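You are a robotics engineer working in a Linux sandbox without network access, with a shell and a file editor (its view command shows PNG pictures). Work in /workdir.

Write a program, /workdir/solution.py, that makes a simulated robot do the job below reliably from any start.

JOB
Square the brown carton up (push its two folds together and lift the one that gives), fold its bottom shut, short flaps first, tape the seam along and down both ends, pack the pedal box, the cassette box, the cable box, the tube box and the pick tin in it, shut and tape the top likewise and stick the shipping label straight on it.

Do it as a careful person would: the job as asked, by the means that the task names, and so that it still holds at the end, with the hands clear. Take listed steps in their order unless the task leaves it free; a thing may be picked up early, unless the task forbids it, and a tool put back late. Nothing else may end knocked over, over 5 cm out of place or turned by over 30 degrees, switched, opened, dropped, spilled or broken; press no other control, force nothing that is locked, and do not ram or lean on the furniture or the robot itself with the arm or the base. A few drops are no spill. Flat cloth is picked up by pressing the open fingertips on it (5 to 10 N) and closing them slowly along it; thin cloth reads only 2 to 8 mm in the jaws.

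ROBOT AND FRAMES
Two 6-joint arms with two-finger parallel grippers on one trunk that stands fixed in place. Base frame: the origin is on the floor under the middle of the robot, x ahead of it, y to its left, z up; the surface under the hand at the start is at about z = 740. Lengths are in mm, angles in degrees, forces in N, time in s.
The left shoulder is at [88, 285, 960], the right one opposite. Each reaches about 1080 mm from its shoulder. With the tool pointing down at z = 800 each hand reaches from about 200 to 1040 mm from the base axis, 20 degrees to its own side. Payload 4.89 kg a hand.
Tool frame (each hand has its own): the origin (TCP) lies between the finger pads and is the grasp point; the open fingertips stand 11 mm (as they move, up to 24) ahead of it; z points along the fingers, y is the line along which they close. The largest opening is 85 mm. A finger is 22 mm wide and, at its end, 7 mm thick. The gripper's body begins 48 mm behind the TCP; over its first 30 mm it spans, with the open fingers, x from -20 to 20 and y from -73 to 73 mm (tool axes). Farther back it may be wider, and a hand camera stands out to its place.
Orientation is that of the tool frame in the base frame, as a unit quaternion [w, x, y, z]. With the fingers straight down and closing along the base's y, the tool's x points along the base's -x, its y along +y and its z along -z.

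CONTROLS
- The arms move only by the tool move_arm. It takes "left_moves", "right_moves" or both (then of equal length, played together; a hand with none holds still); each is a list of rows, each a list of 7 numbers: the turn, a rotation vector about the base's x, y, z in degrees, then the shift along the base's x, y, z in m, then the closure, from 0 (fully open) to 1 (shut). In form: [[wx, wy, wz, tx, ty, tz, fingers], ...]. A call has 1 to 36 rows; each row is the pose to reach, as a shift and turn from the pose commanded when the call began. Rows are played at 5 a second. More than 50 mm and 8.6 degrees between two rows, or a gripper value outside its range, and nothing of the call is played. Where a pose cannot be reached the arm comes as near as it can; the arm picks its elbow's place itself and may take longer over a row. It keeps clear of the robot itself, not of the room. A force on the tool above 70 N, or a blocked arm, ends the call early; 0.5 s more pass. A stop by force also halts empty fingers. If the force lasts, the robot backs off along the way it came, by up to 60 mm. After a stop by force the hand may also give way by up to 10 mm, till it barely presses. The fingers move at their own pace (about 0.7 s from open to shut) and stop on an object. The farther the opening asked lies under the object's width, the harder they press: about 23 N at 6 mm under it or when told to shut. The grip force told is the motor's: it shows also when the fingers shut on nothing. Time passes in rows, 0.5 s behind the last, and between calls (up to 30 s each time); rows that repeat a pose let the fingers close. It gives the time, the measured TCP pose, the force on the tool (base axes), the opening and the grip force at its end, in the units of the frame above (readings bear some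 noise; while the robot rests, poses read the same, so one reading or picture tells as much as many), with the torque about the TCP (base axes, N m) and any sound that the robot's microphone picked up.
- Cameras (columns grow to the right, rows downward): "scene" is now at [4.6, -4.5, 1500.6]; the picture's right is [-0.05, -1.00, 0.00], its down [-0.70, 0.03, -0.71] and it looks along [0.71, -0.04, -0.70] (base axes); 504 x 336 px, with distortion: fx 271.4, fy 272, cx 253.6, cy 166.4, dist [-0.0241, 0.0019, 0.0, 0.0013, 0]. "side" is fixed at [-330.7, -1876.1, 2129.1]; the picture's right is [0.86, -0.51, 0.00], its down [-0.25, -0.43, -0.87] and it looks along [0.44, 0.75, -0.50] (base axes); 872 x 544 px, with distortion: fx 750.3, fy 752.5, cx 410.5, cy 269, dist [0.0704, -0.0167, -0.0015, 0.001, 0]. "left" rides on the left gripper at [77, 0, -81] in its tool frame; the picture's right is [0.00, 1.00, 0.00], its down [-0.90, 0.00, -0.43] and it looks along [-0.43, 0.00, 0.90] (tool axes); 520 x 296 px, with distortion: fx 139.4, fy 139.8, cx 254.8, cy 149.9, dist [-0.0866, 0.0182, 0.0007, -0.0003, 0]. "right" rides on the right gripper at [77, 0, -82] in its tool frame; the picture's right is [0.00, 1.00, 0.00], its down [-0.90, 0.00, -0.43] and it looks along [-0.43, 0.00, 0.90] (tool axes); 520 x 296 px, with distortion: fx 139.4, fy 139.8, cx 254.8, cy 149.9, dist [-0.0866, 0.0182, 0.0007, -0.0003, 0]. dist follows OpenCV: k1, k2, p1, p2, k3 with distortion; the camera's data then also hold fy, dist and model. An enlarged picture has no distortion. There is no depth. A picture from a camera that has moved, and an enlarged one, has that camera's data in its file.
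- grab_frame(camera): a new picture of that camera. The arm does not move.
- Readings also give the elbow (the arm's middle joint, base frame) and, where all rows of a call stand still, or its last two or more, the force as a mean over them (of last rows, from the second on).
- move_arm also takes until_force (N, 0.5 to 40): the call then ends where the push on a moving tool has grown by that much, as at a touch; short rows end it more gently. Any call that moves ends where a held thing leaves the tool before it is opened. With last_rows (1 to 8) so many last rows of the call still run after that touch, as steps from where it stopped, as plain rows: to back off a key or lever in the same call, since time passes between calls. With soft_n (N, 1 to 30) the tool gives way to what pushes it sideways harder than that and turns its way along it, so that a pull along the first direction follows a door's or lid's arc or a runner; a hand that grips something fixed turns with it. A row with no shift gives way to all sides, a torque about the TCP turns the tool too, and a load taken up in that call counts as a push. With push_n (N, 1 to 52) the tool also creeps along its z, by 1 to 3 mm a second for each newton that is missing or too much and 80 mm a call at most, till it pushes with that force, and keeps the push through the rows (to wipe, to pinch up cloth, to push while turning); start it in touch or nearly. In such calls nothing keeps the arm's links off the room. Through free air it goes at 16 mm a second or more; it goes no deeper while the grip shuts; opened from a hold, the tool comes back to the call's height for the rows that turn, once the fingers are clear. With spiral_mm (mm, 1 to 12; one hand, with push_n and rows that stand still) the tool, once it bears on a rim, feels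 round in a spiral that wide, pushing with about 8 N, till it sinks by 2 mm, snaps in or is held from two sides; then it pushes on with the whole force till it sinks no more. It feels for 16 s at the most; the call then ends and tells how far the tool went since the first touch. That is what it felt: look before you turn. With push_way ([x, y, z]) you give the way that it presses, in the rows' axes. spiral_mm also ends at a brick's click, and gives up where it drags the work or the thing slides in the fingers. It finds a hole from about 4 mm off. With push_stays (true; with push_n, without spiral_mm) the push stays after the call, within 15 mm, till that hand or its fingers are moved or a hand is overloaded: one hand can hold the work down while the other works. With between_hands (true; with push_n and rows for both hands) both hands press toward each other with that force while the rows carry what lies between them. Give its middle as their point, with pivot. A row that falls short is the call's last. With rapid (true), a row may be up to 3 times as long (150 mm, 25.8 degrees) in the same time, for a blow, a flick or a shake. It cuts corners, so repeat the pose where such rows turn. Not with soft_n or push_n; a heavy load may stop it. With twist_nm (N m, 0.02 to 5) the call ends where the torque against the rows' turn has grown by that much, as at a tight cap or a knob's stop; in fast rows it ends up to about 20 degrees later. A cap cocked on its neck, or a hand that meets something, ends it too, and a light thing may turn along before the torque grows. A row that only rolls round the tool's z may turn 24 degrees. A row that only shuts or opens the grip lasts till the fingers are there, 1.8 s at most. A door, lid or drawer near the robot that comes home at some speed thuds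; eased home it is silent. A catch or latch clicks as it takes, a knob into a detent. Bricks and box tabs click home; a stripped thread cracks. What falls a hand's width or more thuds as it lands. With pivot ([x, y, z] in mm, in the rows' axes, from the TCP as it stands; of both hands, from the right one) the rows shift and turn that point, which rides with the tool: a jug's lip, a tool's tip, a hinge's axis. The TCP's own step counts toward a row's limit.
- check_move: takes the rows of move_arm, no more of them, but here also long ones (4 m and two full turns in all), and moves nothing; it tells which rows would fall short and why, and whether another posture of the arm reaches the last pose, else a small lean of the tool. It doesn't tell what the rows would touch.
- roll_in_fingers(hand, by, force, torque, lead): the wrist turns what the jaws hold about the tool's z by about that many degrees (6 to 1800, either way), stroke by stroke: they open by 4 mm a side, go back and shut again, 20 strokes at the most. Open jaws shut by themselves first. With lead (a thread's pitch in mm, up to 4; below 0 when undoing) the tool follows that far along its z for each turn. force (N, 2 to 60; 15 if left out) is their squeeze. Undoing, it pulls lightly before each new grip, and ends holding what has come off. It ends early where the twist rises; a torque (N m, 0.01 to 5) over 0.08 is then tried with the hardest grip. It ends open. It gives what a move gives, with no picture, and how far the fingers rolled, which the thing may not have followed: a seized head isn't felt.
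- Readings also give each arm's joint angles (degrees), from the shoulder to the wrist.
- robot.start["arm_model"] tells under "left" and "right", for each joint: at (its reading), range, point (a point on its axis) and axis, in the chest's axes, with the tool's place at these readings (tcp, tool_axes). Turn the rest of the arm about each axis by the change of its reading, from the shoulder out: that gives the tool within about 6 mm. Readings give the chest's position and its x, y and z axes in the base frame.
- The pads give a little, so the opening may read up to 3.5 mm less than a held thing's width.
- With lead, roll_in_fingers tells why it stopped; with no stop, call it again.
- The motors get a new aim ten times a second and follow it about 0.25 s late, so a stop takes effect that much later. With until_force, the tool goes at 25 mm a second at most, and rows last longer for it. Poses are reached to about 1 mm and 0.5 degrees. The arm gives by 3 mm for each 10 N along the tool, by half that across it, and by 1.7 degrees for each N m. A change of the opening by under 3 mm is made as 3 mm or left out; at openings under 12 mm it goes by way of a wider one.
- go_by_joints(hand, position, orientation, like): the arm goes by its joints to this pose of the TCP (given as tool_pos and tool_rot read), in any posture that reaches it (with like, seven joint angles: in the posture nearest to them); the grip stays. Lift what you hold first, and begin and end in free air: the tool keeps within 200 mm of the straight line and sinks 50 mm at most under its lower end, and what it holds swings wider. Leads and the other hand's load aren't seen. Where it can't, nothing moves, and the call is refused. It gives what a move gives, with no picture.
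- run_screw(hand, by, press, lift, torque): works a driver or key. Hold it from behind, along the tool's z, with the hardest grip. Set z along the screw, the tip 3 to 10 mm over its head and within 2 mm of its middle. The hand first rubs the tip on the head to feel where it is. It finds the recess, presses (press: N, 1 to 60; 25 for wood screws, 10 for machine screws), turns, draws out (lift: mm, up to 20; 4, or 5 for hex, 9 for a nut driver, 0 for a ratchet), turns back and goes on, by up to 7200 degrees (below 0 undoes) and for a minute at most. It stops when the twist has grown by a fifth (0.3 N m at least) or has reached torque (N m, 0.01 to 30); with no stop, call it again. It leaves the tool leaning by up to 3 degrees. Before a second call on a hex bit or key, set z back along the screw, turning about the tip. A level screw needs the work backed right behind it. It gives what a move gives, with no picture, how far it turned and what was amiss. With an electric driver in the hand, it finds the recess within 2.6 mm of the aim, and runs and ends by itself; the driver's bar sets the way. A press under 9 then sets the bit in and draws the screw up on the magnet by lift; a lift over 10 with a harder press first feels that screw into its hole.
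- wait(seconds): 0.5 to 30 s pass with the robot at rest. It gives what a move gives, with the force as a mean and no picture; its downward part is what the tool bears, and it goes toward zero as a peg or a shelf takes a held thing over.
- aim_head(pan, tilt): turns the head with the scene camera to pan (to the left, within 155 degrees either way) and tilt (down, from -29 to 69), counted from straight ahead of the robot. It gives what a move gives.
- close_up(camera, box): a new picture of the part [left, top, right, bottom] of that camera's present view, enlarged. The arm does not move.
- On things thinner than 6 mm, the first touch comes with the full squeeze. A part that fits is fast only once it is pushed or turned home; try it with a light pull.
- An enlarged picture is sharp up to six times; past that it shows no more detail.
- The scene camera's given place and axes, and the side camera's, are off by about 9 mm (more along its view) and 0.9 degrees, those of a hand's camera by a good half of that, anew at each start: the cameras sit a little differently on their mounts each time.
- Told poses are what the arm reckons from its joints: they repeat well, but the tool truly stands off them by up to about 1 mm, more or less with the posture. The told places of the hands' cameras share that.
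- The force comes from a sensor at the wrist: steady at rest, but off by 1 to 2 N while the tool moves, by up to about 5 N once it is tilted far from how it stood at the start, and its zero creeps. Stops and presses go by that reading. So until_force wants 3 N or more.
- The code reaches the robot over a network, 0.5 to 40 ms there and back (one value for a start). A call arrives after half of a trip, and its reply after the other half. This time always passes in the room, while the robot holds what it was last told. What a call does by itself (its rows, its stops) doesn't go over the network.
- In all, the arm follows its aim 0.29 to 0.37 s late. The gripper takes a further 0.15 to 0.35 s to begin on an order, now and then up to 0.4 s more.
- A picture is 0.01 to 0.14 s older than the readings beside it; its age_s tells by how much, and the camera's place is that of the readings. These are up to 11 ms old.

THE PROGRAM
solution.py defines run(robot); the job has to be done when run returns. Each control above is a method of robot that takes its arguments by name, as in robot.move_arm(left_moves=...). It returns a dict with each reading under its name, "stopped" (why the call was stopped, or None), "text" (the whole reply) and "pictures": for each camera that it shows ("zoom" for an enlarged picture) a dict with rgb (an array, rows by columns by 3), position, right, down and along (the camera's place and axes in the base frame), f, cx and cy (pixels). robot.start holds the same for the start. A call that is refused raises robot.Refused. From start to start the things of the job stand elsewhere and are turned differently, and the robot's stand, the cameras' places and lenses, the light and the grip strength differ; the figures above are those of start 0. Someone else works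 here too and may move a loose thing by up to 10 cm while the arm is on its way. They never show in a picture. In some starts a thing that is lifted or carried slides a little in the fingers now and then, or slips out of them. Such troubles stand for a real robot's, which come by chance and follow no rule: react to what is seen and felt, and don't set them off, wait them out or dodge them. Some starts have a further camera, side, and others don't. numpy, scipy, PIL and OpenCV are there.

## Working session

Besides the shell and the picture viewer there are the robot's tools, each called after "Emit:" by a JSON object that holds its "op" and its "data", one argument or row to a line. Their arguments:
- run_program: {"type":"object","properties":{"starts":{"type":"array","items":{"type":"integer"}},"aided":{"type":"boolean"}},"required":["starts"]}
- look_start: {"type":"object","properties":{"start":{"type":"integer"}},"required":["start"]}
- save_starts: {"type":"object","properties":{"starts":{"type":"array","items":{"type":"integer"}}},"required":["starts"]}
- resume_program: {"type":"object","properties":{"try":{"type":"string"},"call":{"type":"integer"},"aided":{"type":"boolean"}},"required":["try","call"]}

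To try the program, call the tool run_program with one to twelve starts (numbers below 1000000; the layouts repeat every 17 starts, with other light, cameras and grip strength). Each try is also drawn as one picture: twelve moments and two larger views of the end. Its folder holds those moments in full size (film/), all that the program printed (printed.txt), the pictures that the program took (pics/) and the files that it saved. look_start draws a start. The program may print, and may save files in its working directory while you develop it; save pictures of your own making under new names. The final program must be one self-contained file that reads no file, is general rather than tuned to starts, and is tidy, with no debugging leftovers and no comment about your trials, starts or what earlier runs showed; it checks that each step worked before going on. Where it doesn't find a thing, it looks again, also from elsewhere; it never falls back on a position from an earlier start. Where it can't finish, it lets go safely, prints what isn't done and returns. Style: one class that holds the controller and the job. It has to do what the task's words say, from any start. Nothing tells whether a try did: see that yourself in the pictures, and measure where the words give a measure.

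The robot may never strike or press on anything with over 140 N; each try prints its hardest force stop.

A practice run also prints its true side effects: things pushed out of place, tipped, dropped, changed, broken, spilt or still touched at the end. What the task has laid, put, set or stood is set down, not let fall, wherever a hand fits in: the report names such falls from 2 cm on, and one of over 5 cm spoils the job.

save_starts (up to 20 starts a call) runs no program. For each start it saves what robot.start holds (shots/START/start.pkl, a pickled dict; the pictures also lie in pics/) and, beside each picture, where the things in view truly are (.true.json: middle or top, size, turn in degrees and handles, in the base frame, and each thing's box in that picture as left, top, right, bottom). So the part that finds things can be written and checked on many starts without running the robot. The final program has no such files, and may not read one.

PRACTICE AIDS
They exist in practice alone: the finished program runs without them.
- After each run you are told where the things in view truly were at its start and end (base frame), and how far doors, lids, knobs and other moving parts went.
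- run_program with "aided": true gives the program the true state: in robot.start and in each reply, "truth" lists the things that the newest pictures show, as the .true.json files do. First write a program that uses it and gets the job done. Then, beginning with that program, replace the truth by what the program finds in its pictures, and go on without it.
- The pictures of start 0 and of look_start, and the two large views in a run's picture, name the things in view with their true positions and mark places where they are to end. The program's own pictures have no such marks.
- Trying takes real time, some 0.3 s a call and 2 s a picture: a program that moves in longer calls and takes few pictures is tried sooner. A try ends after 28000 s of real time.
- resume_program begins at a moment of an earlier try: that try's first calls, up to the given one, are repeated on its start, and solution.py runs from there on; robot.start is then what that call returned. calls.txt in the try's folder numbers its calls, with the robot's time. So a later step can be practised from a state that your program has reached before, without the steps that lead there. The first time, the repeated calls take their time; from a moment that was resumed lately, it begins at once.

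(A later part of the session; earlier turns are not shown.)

```bash
cd /workdir && cat src/1_head.py
```

```text
"""Erect, tape, pack and label a carton with two arms.

Lengths are in mm, angles in degrees and forces in N. Heights count from the table top. The carton's
own frame has its origin on the table under its middle, x across the carton (away from the robot)
and y along its seam.
"""
import re
from collections import namedtuple
from contextlib import suppress
from functools import cache
from itertools import combinations, permutations, product

import cv2
import numpy as np
from scipy.ndimage import distance_transform_edt, map_coordinates
from scipy.optimize import least_squares
from scipy.spatial.transform import Rotation

X, Y, Z = np.eye(3)
ENDS = np.array([Y, -Y])
LEFT, RIGHT, SCENE = "left", "right", "scene"
FLAT, CARTON, GUN, LABEL = "flat carton", "carton", "tape gun", "label"
SIDE = {LEFT: 1, RIGHT: -1}
SHOULDER = {LEFT: np.array([60.0, 420.0, 0.0]), RIGHT: np.array([60.0, -420.0, 0.0])}
WRIST_BACK, WRIST_ASIDE = 242.0, 134.0  # the wrist, from the TCP and from the arm's plane
OPEN, SHUT = 85.0, 0.0
TRAVEL = 300.0  # the height at which the hands pass over everything
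MIDDLE = np.array([730.0, 0.0, 0.0])  # of the part of the table that the arms reach

TRAY_FLOOR, LABEL_LEVEL, LABEL_SIZE, FEEDER_SIZE = 4.0, 75.0, (160.0, 70.0, 0.0), (170.0, 125.0, 80.0)

HALF_LENGTH, HALF_WIDTH, CARD, FLAP = 114.0, 78.0, 4.0, 75.0
FLAT_HALF_LENGTH, FLAT_HALF_WIDTH, SLOT_PLACE = 184.0, 126.0, 36.0
LYING, BOTTOM_UP, UPRIGHT = 78.0, 126.0, 52.5  # heights of the walls' middle
HINGE, LID = 47.0, 53.0  # the short flaps' hinges and the shut top, over the walls' middle
INNER_FLOOR, HEADROOM, OVER_FLAPS = 6.0, 96.0, 205.0  # heights in and over the upright carton
SPLAY = 38.0  # how far its near long flap stays bent outward
LOW_PITCH = -48.0  # of the hands before a quarter turn; any lower, and the wrists would touch the items
WORK_YAW = 50.0  # the carton's heading at which both arms reach all of its faces

# The tape gun's frame: origin in the handle, x toward the nose, z up as it lies on the table.
GUN_LEVEL = 29.0
GUN_HUB, GUN_ROLLER = np.array([123.0, 27.0, 28.0]), np.array([233.0, -33.0, 0.0])
GUN_ROLL, GUN_HANDLE = np.array([129.0, 27.0, 0.0]), ((128, 19, 29), (9, 0, 0))
GUN_PLATE = np.array([(54, -18, -28), (54, 37, -28), (160, 37, -28), (238, -33, -28), (230, -41, -28)])

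# Ranges of hue, each with its least saturation, once the wood is balanced to WOOD.
WOOD = np.array([182.0, 145.0, 103.0])
COLOURS = {"purple": [(245, 310, 0.2)], "teal": [(150, 205, 0.2)], "red": [(335, 369, 0.42)],
           "orange": [(9, 21, 0.5), (21, 31, 0.68)], "yellow": [(38, 44, 0.55), (44, 66, 0.3)]}
# The same for faces that are lit or glare: a range of hue and the least chroma.
LIT_COLOURS = {"purple": (240, 310, 30), "teal": (150, 205, 30), "red": (335, 369, 40), "orange": (9, 26.5, 70),
               "yellow": (44, 66, 50)}

Item = namedtuple("Item", "name colour size depth")  # depth: how far the fingers reach down its sides
ITEMS = [Item("pedal box", "purple", (110, 55, 40), 26), Item("cassette box", "teal", (112, 36, 72), 25),
         Item("cable box", "orange", (90, 50, 30), 18), Item("tube box", "red", (85, 36, 36), 14),
         Item("pick tin", "yellow", (57, 40, 22), 15)]

Pose = namedtuple("Pose", "p R opening", defaults=(None, None, None))  # None: stays as it is
Place = namedtuple("Place", "p yaw")
Box = namedtuple("Box", "p R size")
Grasp = namedtuple("Grasp", "size grip")  # an item's size as it lies, and the hand's pose over the middle of its base
Found = namedtuple("Found", "place fit")
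Sight = namedtuple("Sight", "spot span least_fit hand first")  # how to look for a thing, and at which y first
Load = namedtuple("Load", "name rest")  # a thing in the fingers, and the hand's pose that sets it back
Hold = namedtuple("Hold", "x y yaw level pitch gap")  # the carton between the two hands
View = namedtuple("View", "rgb origin axes f centre")


# ---------------------------------------------------------------------------------------- geometry

def vec(*values):
    return np.array(values, float)


def sin(angle):
    return np.sin(np.radians(angle))


def cos(angle):
    return np.cos(np.radians(angle))


def wrap(angle, period=360):
    return (angle + period / 2) % period - period / 2


def rot(axis, angle):
    return Rotation.from_rotvec(axis * np.radians(angle)).as_matrix()


def heading_of(vector):
    return np.degrees(np.arctan2(vector[1], vector[0]))


def unit(vector):
    return vector / np.linalg.norm(vector)


def rotvec(R):
    return np.degrees(Rotation.from_matrix(R).as_rotvec())


def turned(vector):
    return Rotation.from_rotvec(np.radians(vector)).as_matrix()


def down(yaw=0.0):
    """Fingers straight down; at yaw 0 they close along y and the camera is on the robot's side."""
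    return rot(Z, yaw) @ np.diag([-1.0, 1.0, -1.0])


def at(place, points):
    """Points of a thing's own frame in the base frame."""
    return place.p + np.asarray(points, float) @ rot(Z, place.yaw).T


def shifted(pose, shift):
    return pose._replace(p=pose.p + shift)


def placed(frame, pose):
    """A pose given in a thing's own frame, in the base frame."""
    if frame is None:
        return pose
    return Pose(None if pose.p is None else at(frame, pose.p),
                None if pose.R is None else rot(Z, frame.yaw) @ pose.R, pose.opening)


def completed(pose, before):
    return Pose(*(old if new is None else new for new, old in zip(pose, before)))


def distance(a, b):
    return np.linalg.norm(a.p - b.p)


def angle_between(a, b):
    return np.linalg.norm(rotvec(b.R @ a.R.T))


def between(a, b, share):
    return Pose(a.p + (b.p - a.p) * share, turned(rotvec(b.R @ a.R.T) * share) @ a.R,
                a.opening + (b.opening - a.opening) * share)


def same_place(a, b):
    return distance(a, b) < 7 and abs(wrap(a.yaw - b.yaw, 180)) < 4


def reachable(hand, point, height, R=np.eye(3)):
    """A point at this height over another, drawn toward the shoulder as far as a hand turned so needs it."""
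    away = (point - R[:, 2] * WRIST_BACK - SHOULDER[hand]) * vec(1, 1, 0)
    return vec(*point[:2], height) - away * max(0.0, 1 - (980 - 0.6 * height) / np.linalg.norm(away))


def search_areas(first):
    """Points all over the table, beginning at some y."""
    offsets = [vec(x, y, 0) for x in (0, -120, 120) for y in range(-500, 501, 250)]
    return [MIDDLE + offset for offset in sorted(offsets, key=lambda offset: np.linalg.norm(offset - Y * first))]


def tip_reach(opening):
    """How far the fingertips stand ahead of the TCP."""
    return np.sqrt(57.5 ** 2 - (opening / 2 - 5.7) ** 2) - 33


def tips_at(point, R, opening=0.0, offset=(0.0, 0.0)):
    """The pose with the middle of the fingertips, or a spot beside it, at a point."""
    return Pose(point - R @ vec(*offset, tip_reach(opening)), R, opening)


def touching(point, normal, R, opening=0.0):
    """The pose whose foremost fingertip corner lies in the plane through the point."""
    foremost = 11 * abs(normal @ R[:, 0]) + (opening / 2 + 7) * abs(normal @ R[:, 1])
    return tips_at(point - normal * foremost, R, opening)


def block(size, middle=(0, 0, 0)):
    return np.array(list(product((-0.5, 0.5), repeat=3))) * size + middle


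def line(start, end, spacing=4.0):
    start, end = vec(*start), vec(*end)
    return np.linspace(start, end, max(2, int(np.linalg.norm(end - start) / spacing)))


def outline(half_x, half_y, spacing):
    corners = [(half_x, half_y, 0), (-half_x, half_y, 0), (-half_x, -half_y, 0), (half_x, -half_y, 0)]
    return np.vstack([line(corners[i - 1], corners[i], spacing) for i in range(4)])


def ring(radius):
    return np.array([(radius * cos(angle), radius * sin(angle), 0) for angle in range(0, 360, 6)])


def climb(score, start, steps, halvings=4):
    """The nearest peak of a score, by a pattern search."""
    best, steps = vec(*start), vec(*steps)
    top = score(best)
    for _ in range(halvings + 1):
        for _ in range(30):
            trials = [best + sign * step for step in np.diag(steps) for sign in (1, -1)]
            scores = [score(trial) for trial in trials]
            if max(scores) <= top:
                break
            best, top = trials[int(np.argmax(scores))], max(scores)
        steps = steps / 2
    return best, top


# ------------------------------------------------------------------ poses in the carton's own frame

def on_fold(hand, y, z, lean=15.0):
    """Shut fingers that lean outward, with their inner edge at a fold of the flat carton."""
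    return tips_at(vec(0, SIDE[hand] * y, z), rot(X, -SIDE[hand] * lean) @ down(), SHUT, (0, -7 * SIDE[hand]))


def on_end_wall(hand, level, pitch, gap):
    """Open fingertips on an end wall; at pitch 0 the hand comes from above, at -90 from the robot."""
    R = rot(Y, pitch) @ rot(X, -30 * SIDE[hand]) @ down(-90 * SIDE[hand])
    return tips_at(vec(0, SIDE[hand] * gap, level), R, OPEN, (-11, 0))


def holding(hand, hold):
    """A hand's pose in a hold on the carton, in the base frame."""
    return placed(Place(vec(hold.x, hold.y, 0), hold.yaw), on_end_wall(hand, hold.level, hold.pitch, hold.gap))


def on_flap(hinge, outward, angle, radius):
    """A point on the outer face of a flap that is folded in by an angle, and the way into that face."""
    inward = -outward * cos(angle) - Z * sin(angle)
    return hinge + (Z * cos(angle) - outward * sin(angle)) * radius - inward * CARD, inward


def rolling_on_flap(hinge, outward, angle, radius, R, opening, depth):
    """Fingertips that roll on a flap from one corner to the other as it folds, and so do not drag the carton."""
    point, inward = on_flap(hinge, outward, angle, radius)
    along = Z * cos(angle) - outward * sin(angle)
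    roll = 11 * np.sign(R[:, 2] @ along) * (1 - abs(R[:, 2] @ inward))
    return touching(point - along * roll + inward * depth, inward, R, opening)


def on_seam(top, height, opening=40):
    """Two fingertips, one on each long flap."""
    return tips_at(vec(0, 40, top + height), rot(X, -25) @ down(-90), opening, (11, 0))


def beside_seam(top, height):
    """Spread fingers on the far long flap, clear of the tape gun's way."""
    return touching(vec(52, 45, top + height), -Z, rot(Z, 20) @ rot(Y, 55) @ down(), 65)


def gun_grip(slide=(0, 0, 0, 0)):
    """The hand on the tape gun's handle, in the gun's frame; pitched so that the handle bears on the palm.

    The gun may have slid between the pads, by a shift of its hub and a pitch about it.
    """
    x, _, z, pitch = slide
    return Pose(GUN_HUB + rot(Y, -pitch) @ (vec(45 - x, 0, 2 - z) - GUN_HUB), rot(Y, -48 - pitch) @ down(180))


def wrist_slack(gun):
    """How far the gun points to the right of the arm that takes it; near zero the wrist is at its stop."""
    grip = placed(gun, gun_grip())
    wrist = grip.p - grip.R[:, 2] * WRIST_BACK - SHOULDER[RIGHT]
    return wrap(heading_of(wrist) - np.degrees(np.arcsin(WRIST_ASIDE / np.hypot(*wrist[:2]))) - gun.yaw)


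def within_wrist_range(gun):
    """The gun's place, turned about its head as far as the wrist needs it."""
    places = (Place(at(gun, X * 180) - rot(Z, gun.yaw - turn) @ X * 180, gun.yaw - turn) for turn in range(180))
    return next(place for place in places if wrist_slack(place) > 14)


def poking(point):
    """The right hand's shut fingers on a point, leaning away from the arm as far as it needs to reach there."""
    outward = (point - SHOULDER[RIGHT]) * vec(1, 1, 0)
    lean = np.interp(np.linalg.norm(outward), (800, 1050), (0, 45))
    return touching(point, -Z, rot(Z, heading_of(outward)) @ rot(Y, -lean) @ down(90))


def swinging_way(gun, goal, lean, facing):
    """Poses that take the fallen gun by its handle's end, so that it hangs nose down, and lay it down upright."""
    flipped, end = gun.R[2, 2] < 0, gun.p - gun.R[:, 0] * 26 - Z * 4
    first, last = (wrap(yaw + facing - 20) + 20 - facing for yaw in (heading_of(gun.R[:, 0]), goal.yaw + 180 * flipped))

    def astride(point, yaw, back):
        return tips_at(point, rot(Z, yaw) @ rot(Y, -back) @ down(facing), 22)._replace(opening=8)

    def aloft(point, yaw, back, height=370):
        pose = astride(point, yaw, back)
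        return pose._replace(p=reachable(RIGHT, pose.p, height, pose.R))

    def laying(angle):
        back = min(1, angle / 65) * 38 - 48 if flipped else 48
        return astride(at(goal, (-25 + 285 * (1 - cos(angle)), 0, 268 * sin(angle) + 2)), last, back)

    ahead = rot(Z, first) @ X
    return [astride(end, first, lean), aloft(end + ahead * 25, first, lean, 150),
            aloft(end + ahead * 70, first, lean, 270), aloft(vec(end[0], min(end[1], -250), 0), first, lean),
            aloft(goal.p, first, 48),
            *(aloft(goal.p, yaw, 22) for yaw in np.linspace(first, last, 5)),
            shifted(laying(65), rot(Z, goal.yaw) @ vec(-60, 0, 50)), *map(laying, (65, 50, 35, 20, 8, 0))]


def with_roller_at(grip, y, z, lean):
    """The hand that has the gun's roller over the seam, its handle leaning the way that the tape runs."""
    axes = rot(X, -lean) @ np.column_stack([-Z, -Y, -X])
    return Pose(vec(0, y, z) + axes @ (grip.p - GUN_ROLLER), axes @ grip.R)


def carrying_way(grip, gun, carton):
    """Poses that take the gun from over its place, clear of the label's feeder, to the carton's far end."""
    lifted = shifted(placed(gun, grip), Z * 140)._replace(opening=8)
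    high, low = (placed(carton, with_roller_at(grip, -190, z, -5))._replace(opening=8) for z in (150, 70))
    return [lifted, between(lifted, high, 0.55), low]


def pinching(heading, pitch):
    """Fingers that point along a heading, pitched down, and close on a level sheet."""
    return rot(Z, heading) @ rot(Y, pitch) @ np.column_stack([Y, Z, X])


# -------------------------------------------------------- items in and around the upright carton

def corners(box):
    return box.p + block(box.size) @ box.R.T


def gap_to(box, points):
    """How far points are outside a box; below zero inside it."""
    beyond = np.abs((points - box.p) @ box.R) - vec(*box.size) / 2
    return np.linalg.norm(beyond.clip(0), axis=-1) + beyond.max(-1).clip(None, 0)


def is_inside(point):
    return abs(point[0]) < HALF_WIDTH and abs(point[1]) < HALF_LENGTH


def is_packed(box):
    return np.all(np.abs(corners(box)) < (HALF_WIDTH + 2, HALF_LENGTH + 2, HEADROOM + 5))


def carton_walls(inside=True):
    """The walls with their flaps, filled out on the side where the hand is not to be."""
    hinge, level, splayed = UPRIGHT + HINGE + CARD, np.eye(3), rot(Y, -SPLAY)
    wall, end, top, thick = HALF_WIDTH - CARD, HALF_LENGTH - CARD, hinge + FLAP, 60 if inside else CARD
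    flap = Box(vec(-wall, 0, hinge) + splayed @ vec(-thick, 0, FLAP) / 2, splayed, (thick, 2 * end, FLAP))
    if not inside:
        return [flap, Box(Z * top / 2, level, (2 * HALF_WIDTH, 2 * HALF_LENGTH, top))]
    return [flap, Box(vec(-wall - thick / 2, 0, hinge / 2), level, (thick, 2 * end, hinge)),
            Box(vec(wall + thick / 2, 0, top / 2), level, (thick, 2 * end, top)),
< truncated lines 355-620 >
...1, 0))])[::8]


def spot_in_space(views, item):
    """An item that may lie any way and on anything, by its colour in two or more views from above."""
    patches = [[(middle_of(view, patch, 40), patch) for patch in blobs(lit(view.rgb, item.colour), 4)]
               for view in views]
    found, tried = [], []
    for middle, _ in (patch for seen in patches for patch in seen[:2]):
        masks = [np.any([patch for other, patch in seen if np.linalg.norm(other - middle) < 80], 0) for seen in patches]
        rims = [(view, rim_of(mask)) for view, mask in zip(views, masks) if np.sum(mask) > 400]
        if len(rims) >= 2 and all(np.linalg.norm(other - middle) > 50 for other in tried):
            tried.append(middle)
            found.append(fit_box(rims, item.size, middle))
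    return max(found, key=lambda one: one.fit, default=None)


def spot_gun(view, last):
    """The tape gun on the table, by its red hub and handle; where it was last, a hand may hide part of it."""
    patches, starts = blobs(coloured(view.rgb, "red"), 6), [last] if last else []
    for hub, handle in permutations(patches, 2):
        grip = middle_of(view, handle, GUN_LEVEL)
        ahead = middle_of(view, hub, GUN_LEVEL + GUN_HUB[2]) - grip
        if abs(np.hypot(*ahead[:2]) - np.hypot(*GUN_HUB[:2])) < 30:
            starts.append(Place(grip, heading_of(ahead) - heading_of(GUN_HUB)))
    _, saturation, value = hsv(view.rgb)
    hidden = (value < 60) | (saturation < 0.26) | coloured(view.rgb, "teal")
    solids, found = [GUN_HUB + ring(35), block((133, 19, 28), (8, -1, 0))], []
    for start in starts:
        shape = silhouette(view, [at(start, solid) for solid in solids])
        mask = np.any([patch for patch in patches if np.any(patch & shape)], 0)
        if np.sum(mask) > 0.25 * shape.sum():
            found.append(fit_solids(view, mask, hidden, solids, [start]))
    return max(found, key=lambda one: one.fit, default=None)


def red_of_gun(view, gun):
    """Where a view shows the tape gun's handle and hub; from below, its plate covers part of them."""
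    side = np.sign((view.origin - gun.p) @ gun.R[:, 2])
    handle, hub, plate = (silhouette(view, [gun.p + solid @ gun.R.T])
                          for solid in (block(*GUN_HANDLE), GUN_ROLL + ring(35) + Z * 24 * side, GUN_PLATE))
    return (handle | hub) & ~plate if side < 0 else handle | hub


def spot_fallen_gun(views):
    """The tape gun, however it lies, by its red parts in four views; the last one is from above, any may be hidden."""
    patches = [[(middle_of(view, patch, GUN_LEVEL), patch) for patch in blobs(coloured(view.rgb, "red"), 6)]
               for view in views]
    hull = np.vstack([block(*GUN_HANDLE), GUN_PLATE, *(GUN_ROLL + ring(53) + Z * z for z in (-25, 25))])
    seen, found = [hsv(view.rgb)[2] > 45 for view in views], []
    for middle, handle in patches[-1][:4]:
        masks = [np.any([patch for other, patch in some if np.linalg.norm(other - middle) < 170], 0)
                 for some in patches]
        spread = on_level(views[-1], np.argwhere(handle)[:, ::-1], GUN_LEVEL) - middle
        heading = heading_of(np.linalg.eigh(spread.T @ spread)[1][:, -1])

        def gun_at(state):
            return Box(state[:3], rot(Z, state[3]) @ rot(Y, state[4]) @ rot(X, state[5]), None)

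        def overlap(state):
            gun = gun_at(state)
            shapes, lowest = [red_of_gun(view, gun) for view in views], gun.p[2] + np.min(hull @ gun.R[2])
            shares = sorted(np.count_nonzero(shape & mask) / (1 + np.count_nonzero(shape & free | mask))
                            for shape, mask, free in zip(shapes, masks, seen))
            return np.average(shares, weights=(0.3, 1, 1, 1)) - min(abs(lowest), 20) / 250

        starts = [vec(*middle, heading + turn, 0, roll) for turn, roll in product((0, 180), range(0, 360, 90))]
        rough = [climb(overlap, start, (10, 10, 10, 8, 8, 20), 0) for start in sorted(starts, key=overlap)[-4:]]
        state, fit = climb(overlap, max(rough, key=lambda result: result[1])[0], (4, 4, 4, 3, 3, 8), 2)
        found.append(Found(gun_at(state), fit))
    return max(found, key=lambda one: one.fit, default=None)


def hub_offset(view, hand):
    """How far the held gun's hub is shifted and pitched from its due place, by the dark groove round it."""
    dark, grip = grooves(view.rgb[..., 0]).clip(0, 0.4), gun_grip()

    def along_groove(image, offset):
        points = GUN_HUB + offset[:3] + ring(35) @ rot(Y, offset[3]).T
        return sample(view, image, hand.p + (points - grip.p) @ grip.R @ hand.R.T)

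    soft, sharp = blur(dark, 2.5), blur(dark, 0.8)
    starts = sorted((vec(x, 0, z, 0) for x, z in product(range(-30, 31, 3), range(-45, 25, 3))),
                    key=lambda offset: -along_groove(soft, offset).mean())
    offset, _ = max((climb(lambda trial: along_groove(sharp, trial).mean(), start, (2, 2, 2, 2))
                     for start in starts[:8]), key=lambda result: result[1])
    return offset * (np.mean(along_groove(sharp, offset) > 0.08) > 0.85)


def spot_flat_carton(view, around):
    """The flat carton, by its outline: card is paler in colour than the wood around it.

    Its y points to the side of the two slots in its upper layer, and its bottom flaps to its -x.
    """
    level, spacing = 11.0, 4.0
    red, green, blue = np.moveaxis(np.log(blur(view.rgb, 1.0) + 4), -1, 0)
    pallor = 2 * (green - red) + blue - green
    brown = morph(coloured(view.rgb, "wood"), cv2.MORPH_OPEN, 5)
    weight = brown.astype(np.float32)
    pallor = np.where(brown, pallor - blur(pallor * weight, 30) / (blur(weight, 30) + 1e-3), 0).clip(-0.1, 0.1)
    rim = outline(FLAT_HALF_WIDTH, FLAT_HALF_LENGTH, spacing)
    outward = np.sign(rim) * (np.abs(rim) >= (FLAT_HALF_WIDTH, FLAT_HALF_LENGTH, 1))

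    points = vec(*around[:2], level) + grid(460, 460, spacing)
    plan, best = blur(sample(view, pallor, points), 1.2), (-np.inf, None)
    for yaw in range(0, 180, 3):
        kernel = np.zeros((125, 125), np.float32)
        for sign in (1, -1):
            cells = np.round((rim - outward * 9 * sign) @ rot(Z, yaw).T / spacing).astype(int) + 62
            np.add.at(kernel, (cells[:, 0], cells[:, 1]), sign)
        response = cv2.filter2D(plan, -1, kernel, borderType=cv2.BORDER_CONSTANT)[60:-60, 60:-60]
        if response.max() > best[0]:
            best = response.max(), (*points[60:-60, 60:-60].reshape(-1, 3)[response.argmax()][:2], yaw)
    pallor[~brown] = -0.1

    def contrast(state, width):
        place = Place(vec(*state[:2], level), state[2])
        return np.mean([sample(view, pallor, at(place, rim - outward * gap))
                        - sample(view, pallor, at(place, rim + outward * gap)) for gap in range(1, width, 2)], 0)

    state, _ = climb(lambda trial: contrast(trial, 6).sum(), best[1], (3, 3, 1.5))
    steps = contrast(state, 12) > 0.03
    fit = min(steps[(outward @ side) > 0].mean() for side in (X, Y, -X, -Y))

    dark = grooves(view.rgb.mean(2))
    slots = np.vstack([grid(30, 8, 1) + vec(x, SLOT_PLACE, 0) for x in (-88, 88)])
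    depths = [sample(view, dark, at(Place(vec(*state[:2], level), state[2] + flip), slots)).max(1).mean()
              for flip in (0, 180)]
    place = Place(vec(*state[:2], 0), wrap(state[2] + 180 * np.argmax(depths)))
    return Found(place, fit if max(depths) > 1.5 * min(depths) else 0.0)


def facing_edges(view, place, size):
    """Short runs of four points along those edges of a box that the camera can see."""
    eye, half, runs = (view.origin - place.p) @ rot(Z, place.yaw), vec(*size) / 2, []
    for a, b in combinations(block(size), 2):
        if np.count_nonzero(a != b) == 1 and np.any((a == b) & (eye * np.sign(a) > half)):
            runs.append(np.linspace(a, b, 4 * max(1, int(np.linalg.norm(b - a) / 18)) + 2)[1:-1].reshape(-1, 4, 3))
    return np.vstack(runs)


def spot_box(view, near, size, reach, swing):
    """A box within some reach and swing of a place, by the edges that it shows."""
    red, green, blue = np.moveaxis(np.log(view.rgb + 8), -1, 0)
    look, runs = np.dstack([green, 2 * (red - green), blue - green]), facing_edges(view, near, size)

    def edge_meter(sigma):
        smooth = blur(look, sigma) * sigma / 8
        slopes = [cv2.Sobel(smooth, -1, *order) for order in ((1, 0), (0, 1))]

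        def meter(states):
            turns = Rotation.from_rotvec(np.radians(states[:, 2:]) * Z).as_matrix()
            middles = np.column_stack([states[:, :2], np.full(len(states), near.p[2])])
            points = runs.reshape(-1, 3) @ turns.transpose(0, 2, 1) + middles[:, None]
            pixels = project(view, points).reshape(len(states), -1, 4, 2)
            along = pixels[:, :, -1] - pixels[:, :, 0]
            along /= np.linalg.norm(along, axis=-1, keepdims=True)
            dx, dy = (sample(view, slope, points).reshape(len(states), -1, 4, 3) for slope in slopes)
            across = dx.mean(2) * along[..., 1:] - dy.mean(2) * along[..., :1]
            return np.linalg.norm(across, axis=-1) / (np.sqrt((dx ** 2 + dy ** 2).sum(-1)).mean(-1) + 0.03)

        return meter

    shifts, swings = np.arange(-reach, reach + 1, 6.0), np.arange(-swing, swing + 1, 3.0)
    states = np.array(list(product(shifts, shifts, swings))) + (*near.p[:2], near.yaw)
    rough, fine = edge_meter(3.0), edge_meter(1.0)
    scores = np.concatenate([rough(part).mean(1) for part in np.array_split(states, len(states) // 2000 + 1)])
    state, _ = max((climb(lambda trial: fine(trial[None]).mean(), start, (2, 2, 1))
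                    for start in states[np.argsort(-scores)[:5]]), key=lambda result: result[1])
    return Found(Place(vec(*state[:2], near.p[2]), state[2]), np.mean(fine(state[None]) > 0.3))


def match_patch(anchor, view, patch, half_size):
    """Where another view shows a level patch of the anchor view, or None."""
    spacing, search = 0.7, 45

    def detail(source, margin):
        plan = sample(source, source.rgb.mean(2), at(patch, grid(*(vec(*half_size) + margin), spacing)))
        return blur(plan, 1.0) - blur(plan, 7.0)

    plan, pattern = detail(view, search), detail(anchor, 0)
    energy, strength = cv2.matchTemplate(plan ** 2, np.ones_like(pattern), cv2.TM_CCORR), np.sum(pattern ** 2)
    response = cv2.matchTemplate(plan, pattern, cv2.TM_CCORR) / np.sqrt((energy + 0.02 * strength) * strength)
    _, peak, _, (column, row) = cv2.minMaxLoc(response)
    if peak < 0.5 or not (0 < row < response.shape[0] - 1 and 0 < column < response.shape[1] - 1):
        return None
    fine = [(before - after) / (2 * (before + after - 2 * peak))
            for before, _, after in (response[row - 1:row + 2, column], response[row, column - 1:column + 2])]
    shift = (vec(row, column) + fine - (vec(*response.shape) - 1) / 2) * spacing
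    return at(patch, (*shift, 0))


def tape_cover(view, carton, start, end):
    """The share of a line on the carton that looks unlike the bare card to either side of it."""
    look, way = np.log(blur(view.rgb, 1.5) + 4), line(start, end)
    tape, card = (np.mean([sample(view, look, at(carton, way + X * x)) for x in offsets], 0)
                  for offsets in ((-10, 10), (-48, 48)))
    return np.mean(np.linalg.norm(tape - card, axis=1) > 0.07)


def mount_errors(marks, anchors, views):
    """The cameras' shifts and turns that bring their views of the marks together, or None."""
    errors = {camera: np.zeros(6) for camera in (SCENE, LEFT, RIGHT)}
    trust = np.outer((1, 1.6, 1.6), (0.06, 0.06, 0.025, 0.6, 0.6, 0.6)).ravel()

    def misfits(values):
        trial = dict(zip(errors, values.reshape(3, 6)))
        gaps = [on_level(remounted(anchors[hand], trial[SCENE]), anchor_pixel, level)
                - on_level(remounted(view, trial[hand]), pixel, level)
                for hand, anchor_pixel, view, pixel, level in matches]
        return np.concatenate([gap[:2] for gap in gaps] + [values * trust])

    for loss in ("soft_l1", "cauchy", "cauchy"):
        matches = []
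        for hand in SIDE:
            anchor = remounted(anchors[hand], errors[SCENE])
            for (patch, half_size), view in product(marks[hand], views[hand]):
                pixel, level = project(anchors[hand], patch.p), patch.p[2]
                mounted = remounted(view, errors[hand])
                point = match_patch(anchor, mounted, patch._replace(p=on_level(anchor, pixel, level)), half_size)
                if point is not None:
                    matches.append((hand, pixel, view, project(mounted, point), level))
        solution = least_squares(misfits, np.concatenate(list(errors.values())), loss=loss)
        errors = dict(zip(errors, solution.x.reshape(3, 6)))
    close = np.linalg.norm(solution.fun[:-18].reshape(-1, 2), axis=1) < 0.8
    agreeing = [match[0] for match, good in zip(matches, close) if good]
    return errors if agreeing.count(LEFT) >= 5 and agreeing.count(RIGHT) >= 3 else None


def room_around(view, mask, discs):
    """A function that gives how far points on the table are from a mask and from some discs."""
    spacing, points = 5.0, MIDDLE + grid(400, 500, 5.0)
    taken = sample(view, morph(mask, cv2.MORPH_OPEN, 3).astype(np.float32), points) > 0.5
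    for middle, radius in discs:
        taken |= np.linalg.norm((points - middle)[..., :2], axis=-1) < radius
    room = spacing * (distance_transform_edt(~taken) - distance_transform_edt(taken))
    return lambda spots: map_coordinates(room, (np.atleast_2d(spots) - points[0, 0]).T[:2] / spacing,
                                         order=1, mode="nearest")


def front_edge(view):
    """Where the bright table top ends toward the robot."""
    points = vec(560, 0, 0) + grid(190, 250, 2.0)
    profile = np.median(sample(view, view.rgb.mean(2), points), 1)
    steps = np.correlate(profile, np.repeat((-1, 1), 10), "valid")
    return points[np.argmax(steps) + 10, 0, 0]


def cramped(room, needed):
    return np.mean(np.maximum(needed - room, 0) ** 2)


def sliding_route(start, goal, crowding):
    """Places, at most 10 degrees apart, by which the flat carton gets to the goal with most room."""
    routes, shortest = [], wrap(goal.yaw - start.yaw)
    for turn in (shortest, shortest - 360 * np.sign(shortest)):
        count = int(max(abs(turn) / 10, distance(start, goal) / 40)) + 1
        route, total = [start], 0.0
        for index in range(1, count):
            yaw = start.yaw + turn * index / count
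            straight = route[-1].p + (goal.p - route[-1].p) / (count + 1 - index)

            def cost(state):
                middle = vec(*state, 0)
                return crowding(Place(middle, yaw)) + np.sum(((middle - straight) / 12) ** 2)

            state, score = climb(lambda trial: -cost(trial), straight[:2], (16, 16), 2)
            route.append(Place(vec(*state, 0), yaw))
            total += 10 - score
        routes.append((total, route[1:] + [Place(goal.p, start.yaw + turn)]))
    return min(routes, key=lambda option: option[0])[1]
```

```bash
cd /workdir && sed -n 353,622p src/1_head.py
```

```text
    return [flap, Box(vec(-wall - thick / 2, 0, hinge / 2), level, (thick, 2 * end, hinge)),
            Box(vec(wall + thick / 2, 0, top / 2), level, (thick, 2 * end, top)),
            *(Box(vec(0, (end + thick / 2) * side, top / 2), level, (2 * wall, thick, top)) for side in (1, -1))]


@cache
def hand_outline(opening):
    """Points on the fingers, the knuckles, the body and the camera, in the tool's frame."""
    half, tip = opening / 2, tip_reach(opening)
    side = [(half, 0), (half, tip - 1), (half + 7, tip - 1), (half + 13, -22), (0.8 * half + 34, -27), (67, -80)]
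    back = [(96, -105), (87, -84), (65, -95), (20, -48), (-20, -48), (-53, -84), (-53, -121)]
    strokes = [[(x, y * sign, z) for y, z in side] for x in (-11, 11) for sign in (1, -1)]
    strokes += [[(x, y, z) for x, z in back] for y in (-20, 20)]
    return np.vstack([line(start, end) for stroke in strokes for start, end in zip(stroke, stroke[1:])])


def hand_gap(pose, obstacles):
    points = pose.p + hand_outline(pose.opening) @ pose.R.T
    return min(points[:, 2].min(), *(gap_to(box, points).min() for box in obstacles))


def grasp_on(size, depth, play, shift=0.0, pitch=0.0):
    """Fingers that reach some depth down an item's sides."""
    grip = tips_at(vec(-shift, 0, size[2] - depth), down() @ rot(Y, pitch), size[1])
    return Grasp(size, grip._replace(opening=min(OPEN, size[1] + play)))


def best_grasp(box, others, heading):
    """The grasp on a box, however it lies, that leaves the hand most room: that room, the grasp and the hand's pose.

    The wrist turns by 117 degrees to either side of a heading.
    """
    up, options = np.argmax(np.abs(box.R[2])), []
    obstacles = [box, *others, *carton_walls(is_inside(box.p))]
    for (along, across), sign in product(permutations({0, 1, 2} - {up}), (1, -1)):
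        y, z = box.R[:, across] * sign, -box.R[:, up] * np.sign(box.R[2, up])
        axes, size = np.column_stack([np.cross(y, z), y, z]), vec(*box.size)[[along, across, up]]
        if size[1] > OPEN - 10 or abs(wrap(heading_of(y) - 90 - heading)) > 117:
            continue
        for pitch, lean, shift, depth, play in product((0, -15, 15, -30, 30), range(-24, 25, 8), (0, -15, 15),
                                                       (14, min(22, size[2] - 6)), (10, 18)):
            grasp, R = grasp_on(size, depth, play, shift, pitch), axes @ rot(Y, pitch) @ rot(X, lean)
            tips = box.p + axes @ vec(shift, depth * sin(-lean) / 2, depth - size[2] / 2)
            pose = tips_at(tips, R, grasp.grip.opening)
            room, slant = hand_gap(pose, obstacles), np.degrees(np.arccos(min(1.0, -R[2, 2])))
            cost = (cramped(room, 5) + cramped(30, slant) + (size[1] - size[0]).clip(0) - depth / 8
                    + np.sum((vec(pitch, lean, shift) / (10, 10, 10)) ** 2))
            options.append((cost, room, grasp, pose))
    return min(options, key=lambda option: option[0])[1:]


def best_slot(grasp, packed):
    """Where a held item stands lowest and firmly with room for the hand: that room, its box and the hand's pose.

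    Near an end wall the hand leans away from it, and the item comes down on its inner edge.
    """
    (length, width, height), obstacles, options = grasp.size, packed + carton_walls(), []
    cells = grid(HALF_WIDTH, HALF_LENGTH, 3).reshape(-1, 3)
    columns = cells + Z * np.arange(0, 120, 2.0)[:, None, None]
    heights = np.max([np.full(len(cells), INNER_FLOOR),
                      *(np.max(columns[..., 2] * (gap_to(box, columns) < 1), 0) for box in packed)], 0)
    for x, y in product((-9, 6, 12), range(-90, 91, 3)):
        offsets = cells[:, :2] - (x, y)
        under = np.all(np.abs(offsets) < (length / 2 + 3, width / 2 + 3), 1)
        on = heights[under].max()
        bearing = offsets[under & (heights > on - 6)]
        footing = min(*bearing.max(0), *-bearing.min(0))
        for lean in np.sign(y) * vec(0, 8, 17):
            R, edge = rot(X, lean), Y * np.sign(lean) * width / 2
            pose = Pose(vec(x, y, on) - edge + R @ (grasp.grip.p + edge), R @ grasp.grip.R, min(OPEN, width + 8))
            room = hand_gap(pose, obstacles)
            cost = (3 * cramped(room, 5) + cramped(footing, 14) + cramped(HEADROOM - 4, on + height)
                    + cramped(HALF_LENGTH - 12, abs(y) + width / 2) + on / 4 - abs(y + 1) / 8 + abs(x - 6) / 10
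                    + abs(lean) / 16)
            options.append((cost, room, Box(vec(x, y, on + height / 2), np.eye(3), grasp.size), pose))
    return min(options, key=lambda option: option[0])[1:]


def raised(pose, height):
    """A pose drawn back along the fingers, to a height."""
    return Pose(pose.p + pose.R[:, 2] * (height - pose.p[2]) / pose.R[2, 2], pose.R)


# ---------------------------------------------------------------------------------------- pictures

def remounted(view, error):
    """The view from a camera that sits off its told place by a shift and a turn."""
    return view._replace(origin=view.origin + view.axes @ error[:3], axes=view.axes @ turned(error[3:]))


def seen_from(frame, view):
    """The view in a thing's own frame."""
    back = rot(Z, -frame.yaw)
    return view._replace(origin=back @ (view.origin - frame.p), axes=back @ view.axes)


def project(view, points):
    local = (np.asarray(points, float) - view.origin) @ view.axes
    return view.centre + view.f * local[..., :2] / np.maximum(local[..., 2:], 1.0)


def on_level(view, pixels, level):
    """Where the rays of some pixels meet a height."""
    flat = (np.asarray(pixels, float) - view.centre) / view.f
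    rays = np.concatenate([flat, np.ones_like(flat[..., :1])], -1) @ view.axes.T
    return view.origin + rays * (level - view.origin[2]) / rays[..., 2:]


def sample(view, image, points):
    """The values of an image that belongs to the view, at a list or a grid of points."""
    pixels = project(view, points).astype(np.float32)
    values = cv2.remap(image, pixels[None] if pixels.ndim == 2 else pixels, None, cv2.INTER_LINEAR)
    return values[0] if pixels.ndim == 2 else values


def grid(half_x, half_y, spacing):
    """Level points with an odd number of rows (along x) and columns (along y)."""
    x, y = (np.arange(-round(half / spacing), round(half / spacing) + 1) * spacing for half in (half_x, half_y))
    return np.stack(np.broadcast_arrays(x[:, None], y, 0.0), -1)


def blur(image, sigma):
    return cv2.GaussianBlur(image, (0, 0), sigma)


def morph(mask, operation, size):
    kernel = cv2.getStructuringElement(cv2.MORPH_ELLIPSE, (size, size))
    return cv2.morphologyEx(mask.astype(np.uint8), operation, kernel) > 0


def grooves(grey):
    """How much darker thin lines are than what lies beside them."""
    return cv2.morphologyEx(blur(np.log(grey + 8), 0.6), cv2.MORPH_BLACKHAT, np.ones((9, 9)))


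def hsv(rgb):
    return np.moveaxis(cv2.cvtColor(blur(rgb, 0.7), cv2.COLOR_RGB2HSV), -1, 0)


def coloured(rgb, colour):
    hue, saturation, value = hsv(rgb)
    if colour == "white":
        return (saturation < 0.26) & (value > 100)
    if colour == "wood":
        return (hue > 18) & (hue < 43) & (saturation > 0.26) & (saturation < 0.68) & (value > 45)
    return (value > 28) & np.any([((hue - low) % 360 < high - low) & (saturation > least)
                                  for low, high, least in COLOURS[colour]], 0)


def lit(rgb, colour):
    hue, saturation, value = hsv(rgb)
    low, high, least = LIT_COLOURS[colour]
    hue = hue + 33 - np.median(np.append(hue[coloured(rgb, "wood")], 33))
    return ((hue - low) % 360 < high - low) & (saturation * value > least) & (value > 75)


def blobs(mask, count):
    """The largest patches of a mask that lie wholly in the picture, with the print on them filled in."""
    mask = morph(morph(mask, cv2.MORPH_OPEN, 2), cv2.MORPH_CLOSE, 5)
    contours = cv2.findContours(mask.astype(np.uint8), cv2.RETR_EXTERNAL, cv2.CHAIN_APPROX_SIMPLE)[0]
    whole = [contour for contour in contours if np.all((contour > 1) & (contour < vec(*mask.shape[::-1]) - 2))]
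    largest = sorted(whole, key=cv2.contourArea, reverse=True)[:count]
    return [cv2.drawContours(np.zeros(mask.shape, np.uint8), [contour], 0, 1, -1) > 0
            for contour in largest if cv2.contourArea(contour) > 60]


def silhouette(view, solids):
    canvas = np.zeros(view.rgb.shape[:2], np.uint8)
    for corners in solids:
        pixels = np.clip(project(view, corners) * 16, -3e4, 3e4).astype(np.int32)
        cv2.fillConvexPoly(canvas, cv2.convexHull(pixels), 1, cv2.LINE_8, 4)
    return canvas > 0


def fit_solids(view, mask, hidden, solids, starts):
    """The place at which convex solids cover a mask best, and the share that they have in common."""
    seen, level = ~hidden | mask, starts[0].p[2]

    def overlap(state):
        place = Place(vec(state[0], state[1], level), state[2])
        shape = silhouette(view, [at(place, solid) for solid in solids])
        return np.count_nonzero(shape & mask) / np.count_nonzero(shape & seen | mask)

    rough = [climb(overlap, (*start.p[:2], start.yaw), (8, 8, 10), 0) for start in starts]
    state, fit = climb(overlap, max(rough, key=lambda result: result[1])[0], (4, 4, 4))
    return Found(Place(vec(state[0], state[1], level), state[2]), fit)


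def middle_of(view, mask, level):
    return on_level(view, np.argwhere(mask).mean(0)[::-1], level)


def spot_block(view, colour, size, floor):
    """The block of this colour and size that stands on the floor."""
    hidden = hsv(view.rgb)[2] < 28
    if colour != "white":
        for other in COLOURS.keys() - {colour}:
            hidden |= morph(coloured(view.rgb, other), cv2.MORPH_CLOSE, 7)
    found = []
    for mask in blobs(coloured(view.rgb, colour), 5):
        middle = middle_of(view, mask, floor + size[2] / 2)
        starts = [Place(middle, yaw) for yaw in (-60, -15, 30, 75)]
        if 0.4 < mask.sum() / (1 + silhouette(view, [middle + block(size)]).sum()) < 2:
            place, fit = fit_solids(view, mask, hidden, [block(size)], starts)
            found.append(Found(Place(place.p, wrap(place.yaw, 180)), fit))
    return max(found, key=lambda one: one.fit, default=None)


def without_tools(view, places):
    """The view with the tape gun and the label's feeder blacked out, which have the colours of items."""
    tools = [at(places[GUN], block((310, 130, 60), (94, 17, 0))), at(places[LABEL], block(FEEDER_SIZE, -Z * 37))]
    return view._replace(rgb=view.rgb * ~silhouette(view, tools)[..., None])


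def spot_item(view, item):
    """An item that stands on the tray: by its colour, then more exactly by its edges."""
    found = spot_block(view, item.colour, item.size, TRAY_FLOOR)
    return found and found._replace(place=spot_box(view, found.place, item.size, 6, 3).place)


def beyond_outline(view, points, pixels):
    """How far some pixels lie outside the convex outline of some points, at the points' distance."""
    hull = project(view, points)
    hull = hull[cv2.convexHull(hull.astype(np.float32), returnPoints=False)[:, 0]]
    normals = (np.roll(hull, -1, 0) - hull) @ [[0, -1], [1, 0]]
    normals /= np.linalg.norm(normals, axis=1, keepdims=True)
    scale = np.linalg.norm(points.mean(0) - view.origin) / view.f
    return scale * np.max(pixels @ normals.T - np.sum(hull * normals, 1), 1)


def fit_box(rims, size, near):
    """The box whose outline or top passes through the rim points of each view, and the share that it meets.

    Points that lie inside count little, as glare or another thing may hide the box there.
    """
    def misses(box):
        whole = corners(box)
        top, gaps = whole[np.argsort(whole[:, 2])[4:]], []
        for view, rim in rims:
            outer, inner = (beyond_outline(view, part, rim) - 0.5 for part in (whole, top))
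            gaps.append(np.maximum(outer, -np.abs(inner)))
        return np.concatenate(gaps)

    def box_of(state, sides):
        tilt = turned(vec(*state[4:], 0)) if len(state) > 4 else np.eye(3)
        return Box(state[:3], tilt @ rot(Z, state[3]), sides)

    def residuals(state, sides, give):
        gaps = misses(box_of(state, sides))
        return np.where(gaps > 0, gaps, give * np.arctan(gaps / give))

    def refined(state, sides):
        for give in (10, 1.5):
            result = least_squares(residuals, state, args=(sides, give), method="lm", x_scale=3, max_nfev=150)
            state = result.x
        return np.mean(result.fun ** 2), state, sides

    faces = {size[first:] + size[:first] for first in range(3)}
    level = [refined(vec(*near, yaw), sides) for sides, yaw in product(faces, (0, 45, 90, 135))]
    tilted = [refined(vec(*state, 0, 0), sides) for _, state, sides in sorted(level, key=lambda fit: fit[0])[:6]]
    box = box_of(*min(level + tilted, key=lambda fit: fit[0] if len(fit[1]) == 4 else 1.3 * fit[0] + 1.0)[1:])
    return Found(box, np.mean(np.abs(misses(box)) < 2.5))


def rim_of(mask):
    """Evenly spaced pixels round the convex hull of a mask."""
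    hull = cv2.convexHull(np.argwhere(mask)[:, ::-1].astype(np.int32))[:, 0]
    return np.vstack([line(start, end, 1) for start, end in zip(hull, np.roll(hull, 1, 0))])[::8]
```

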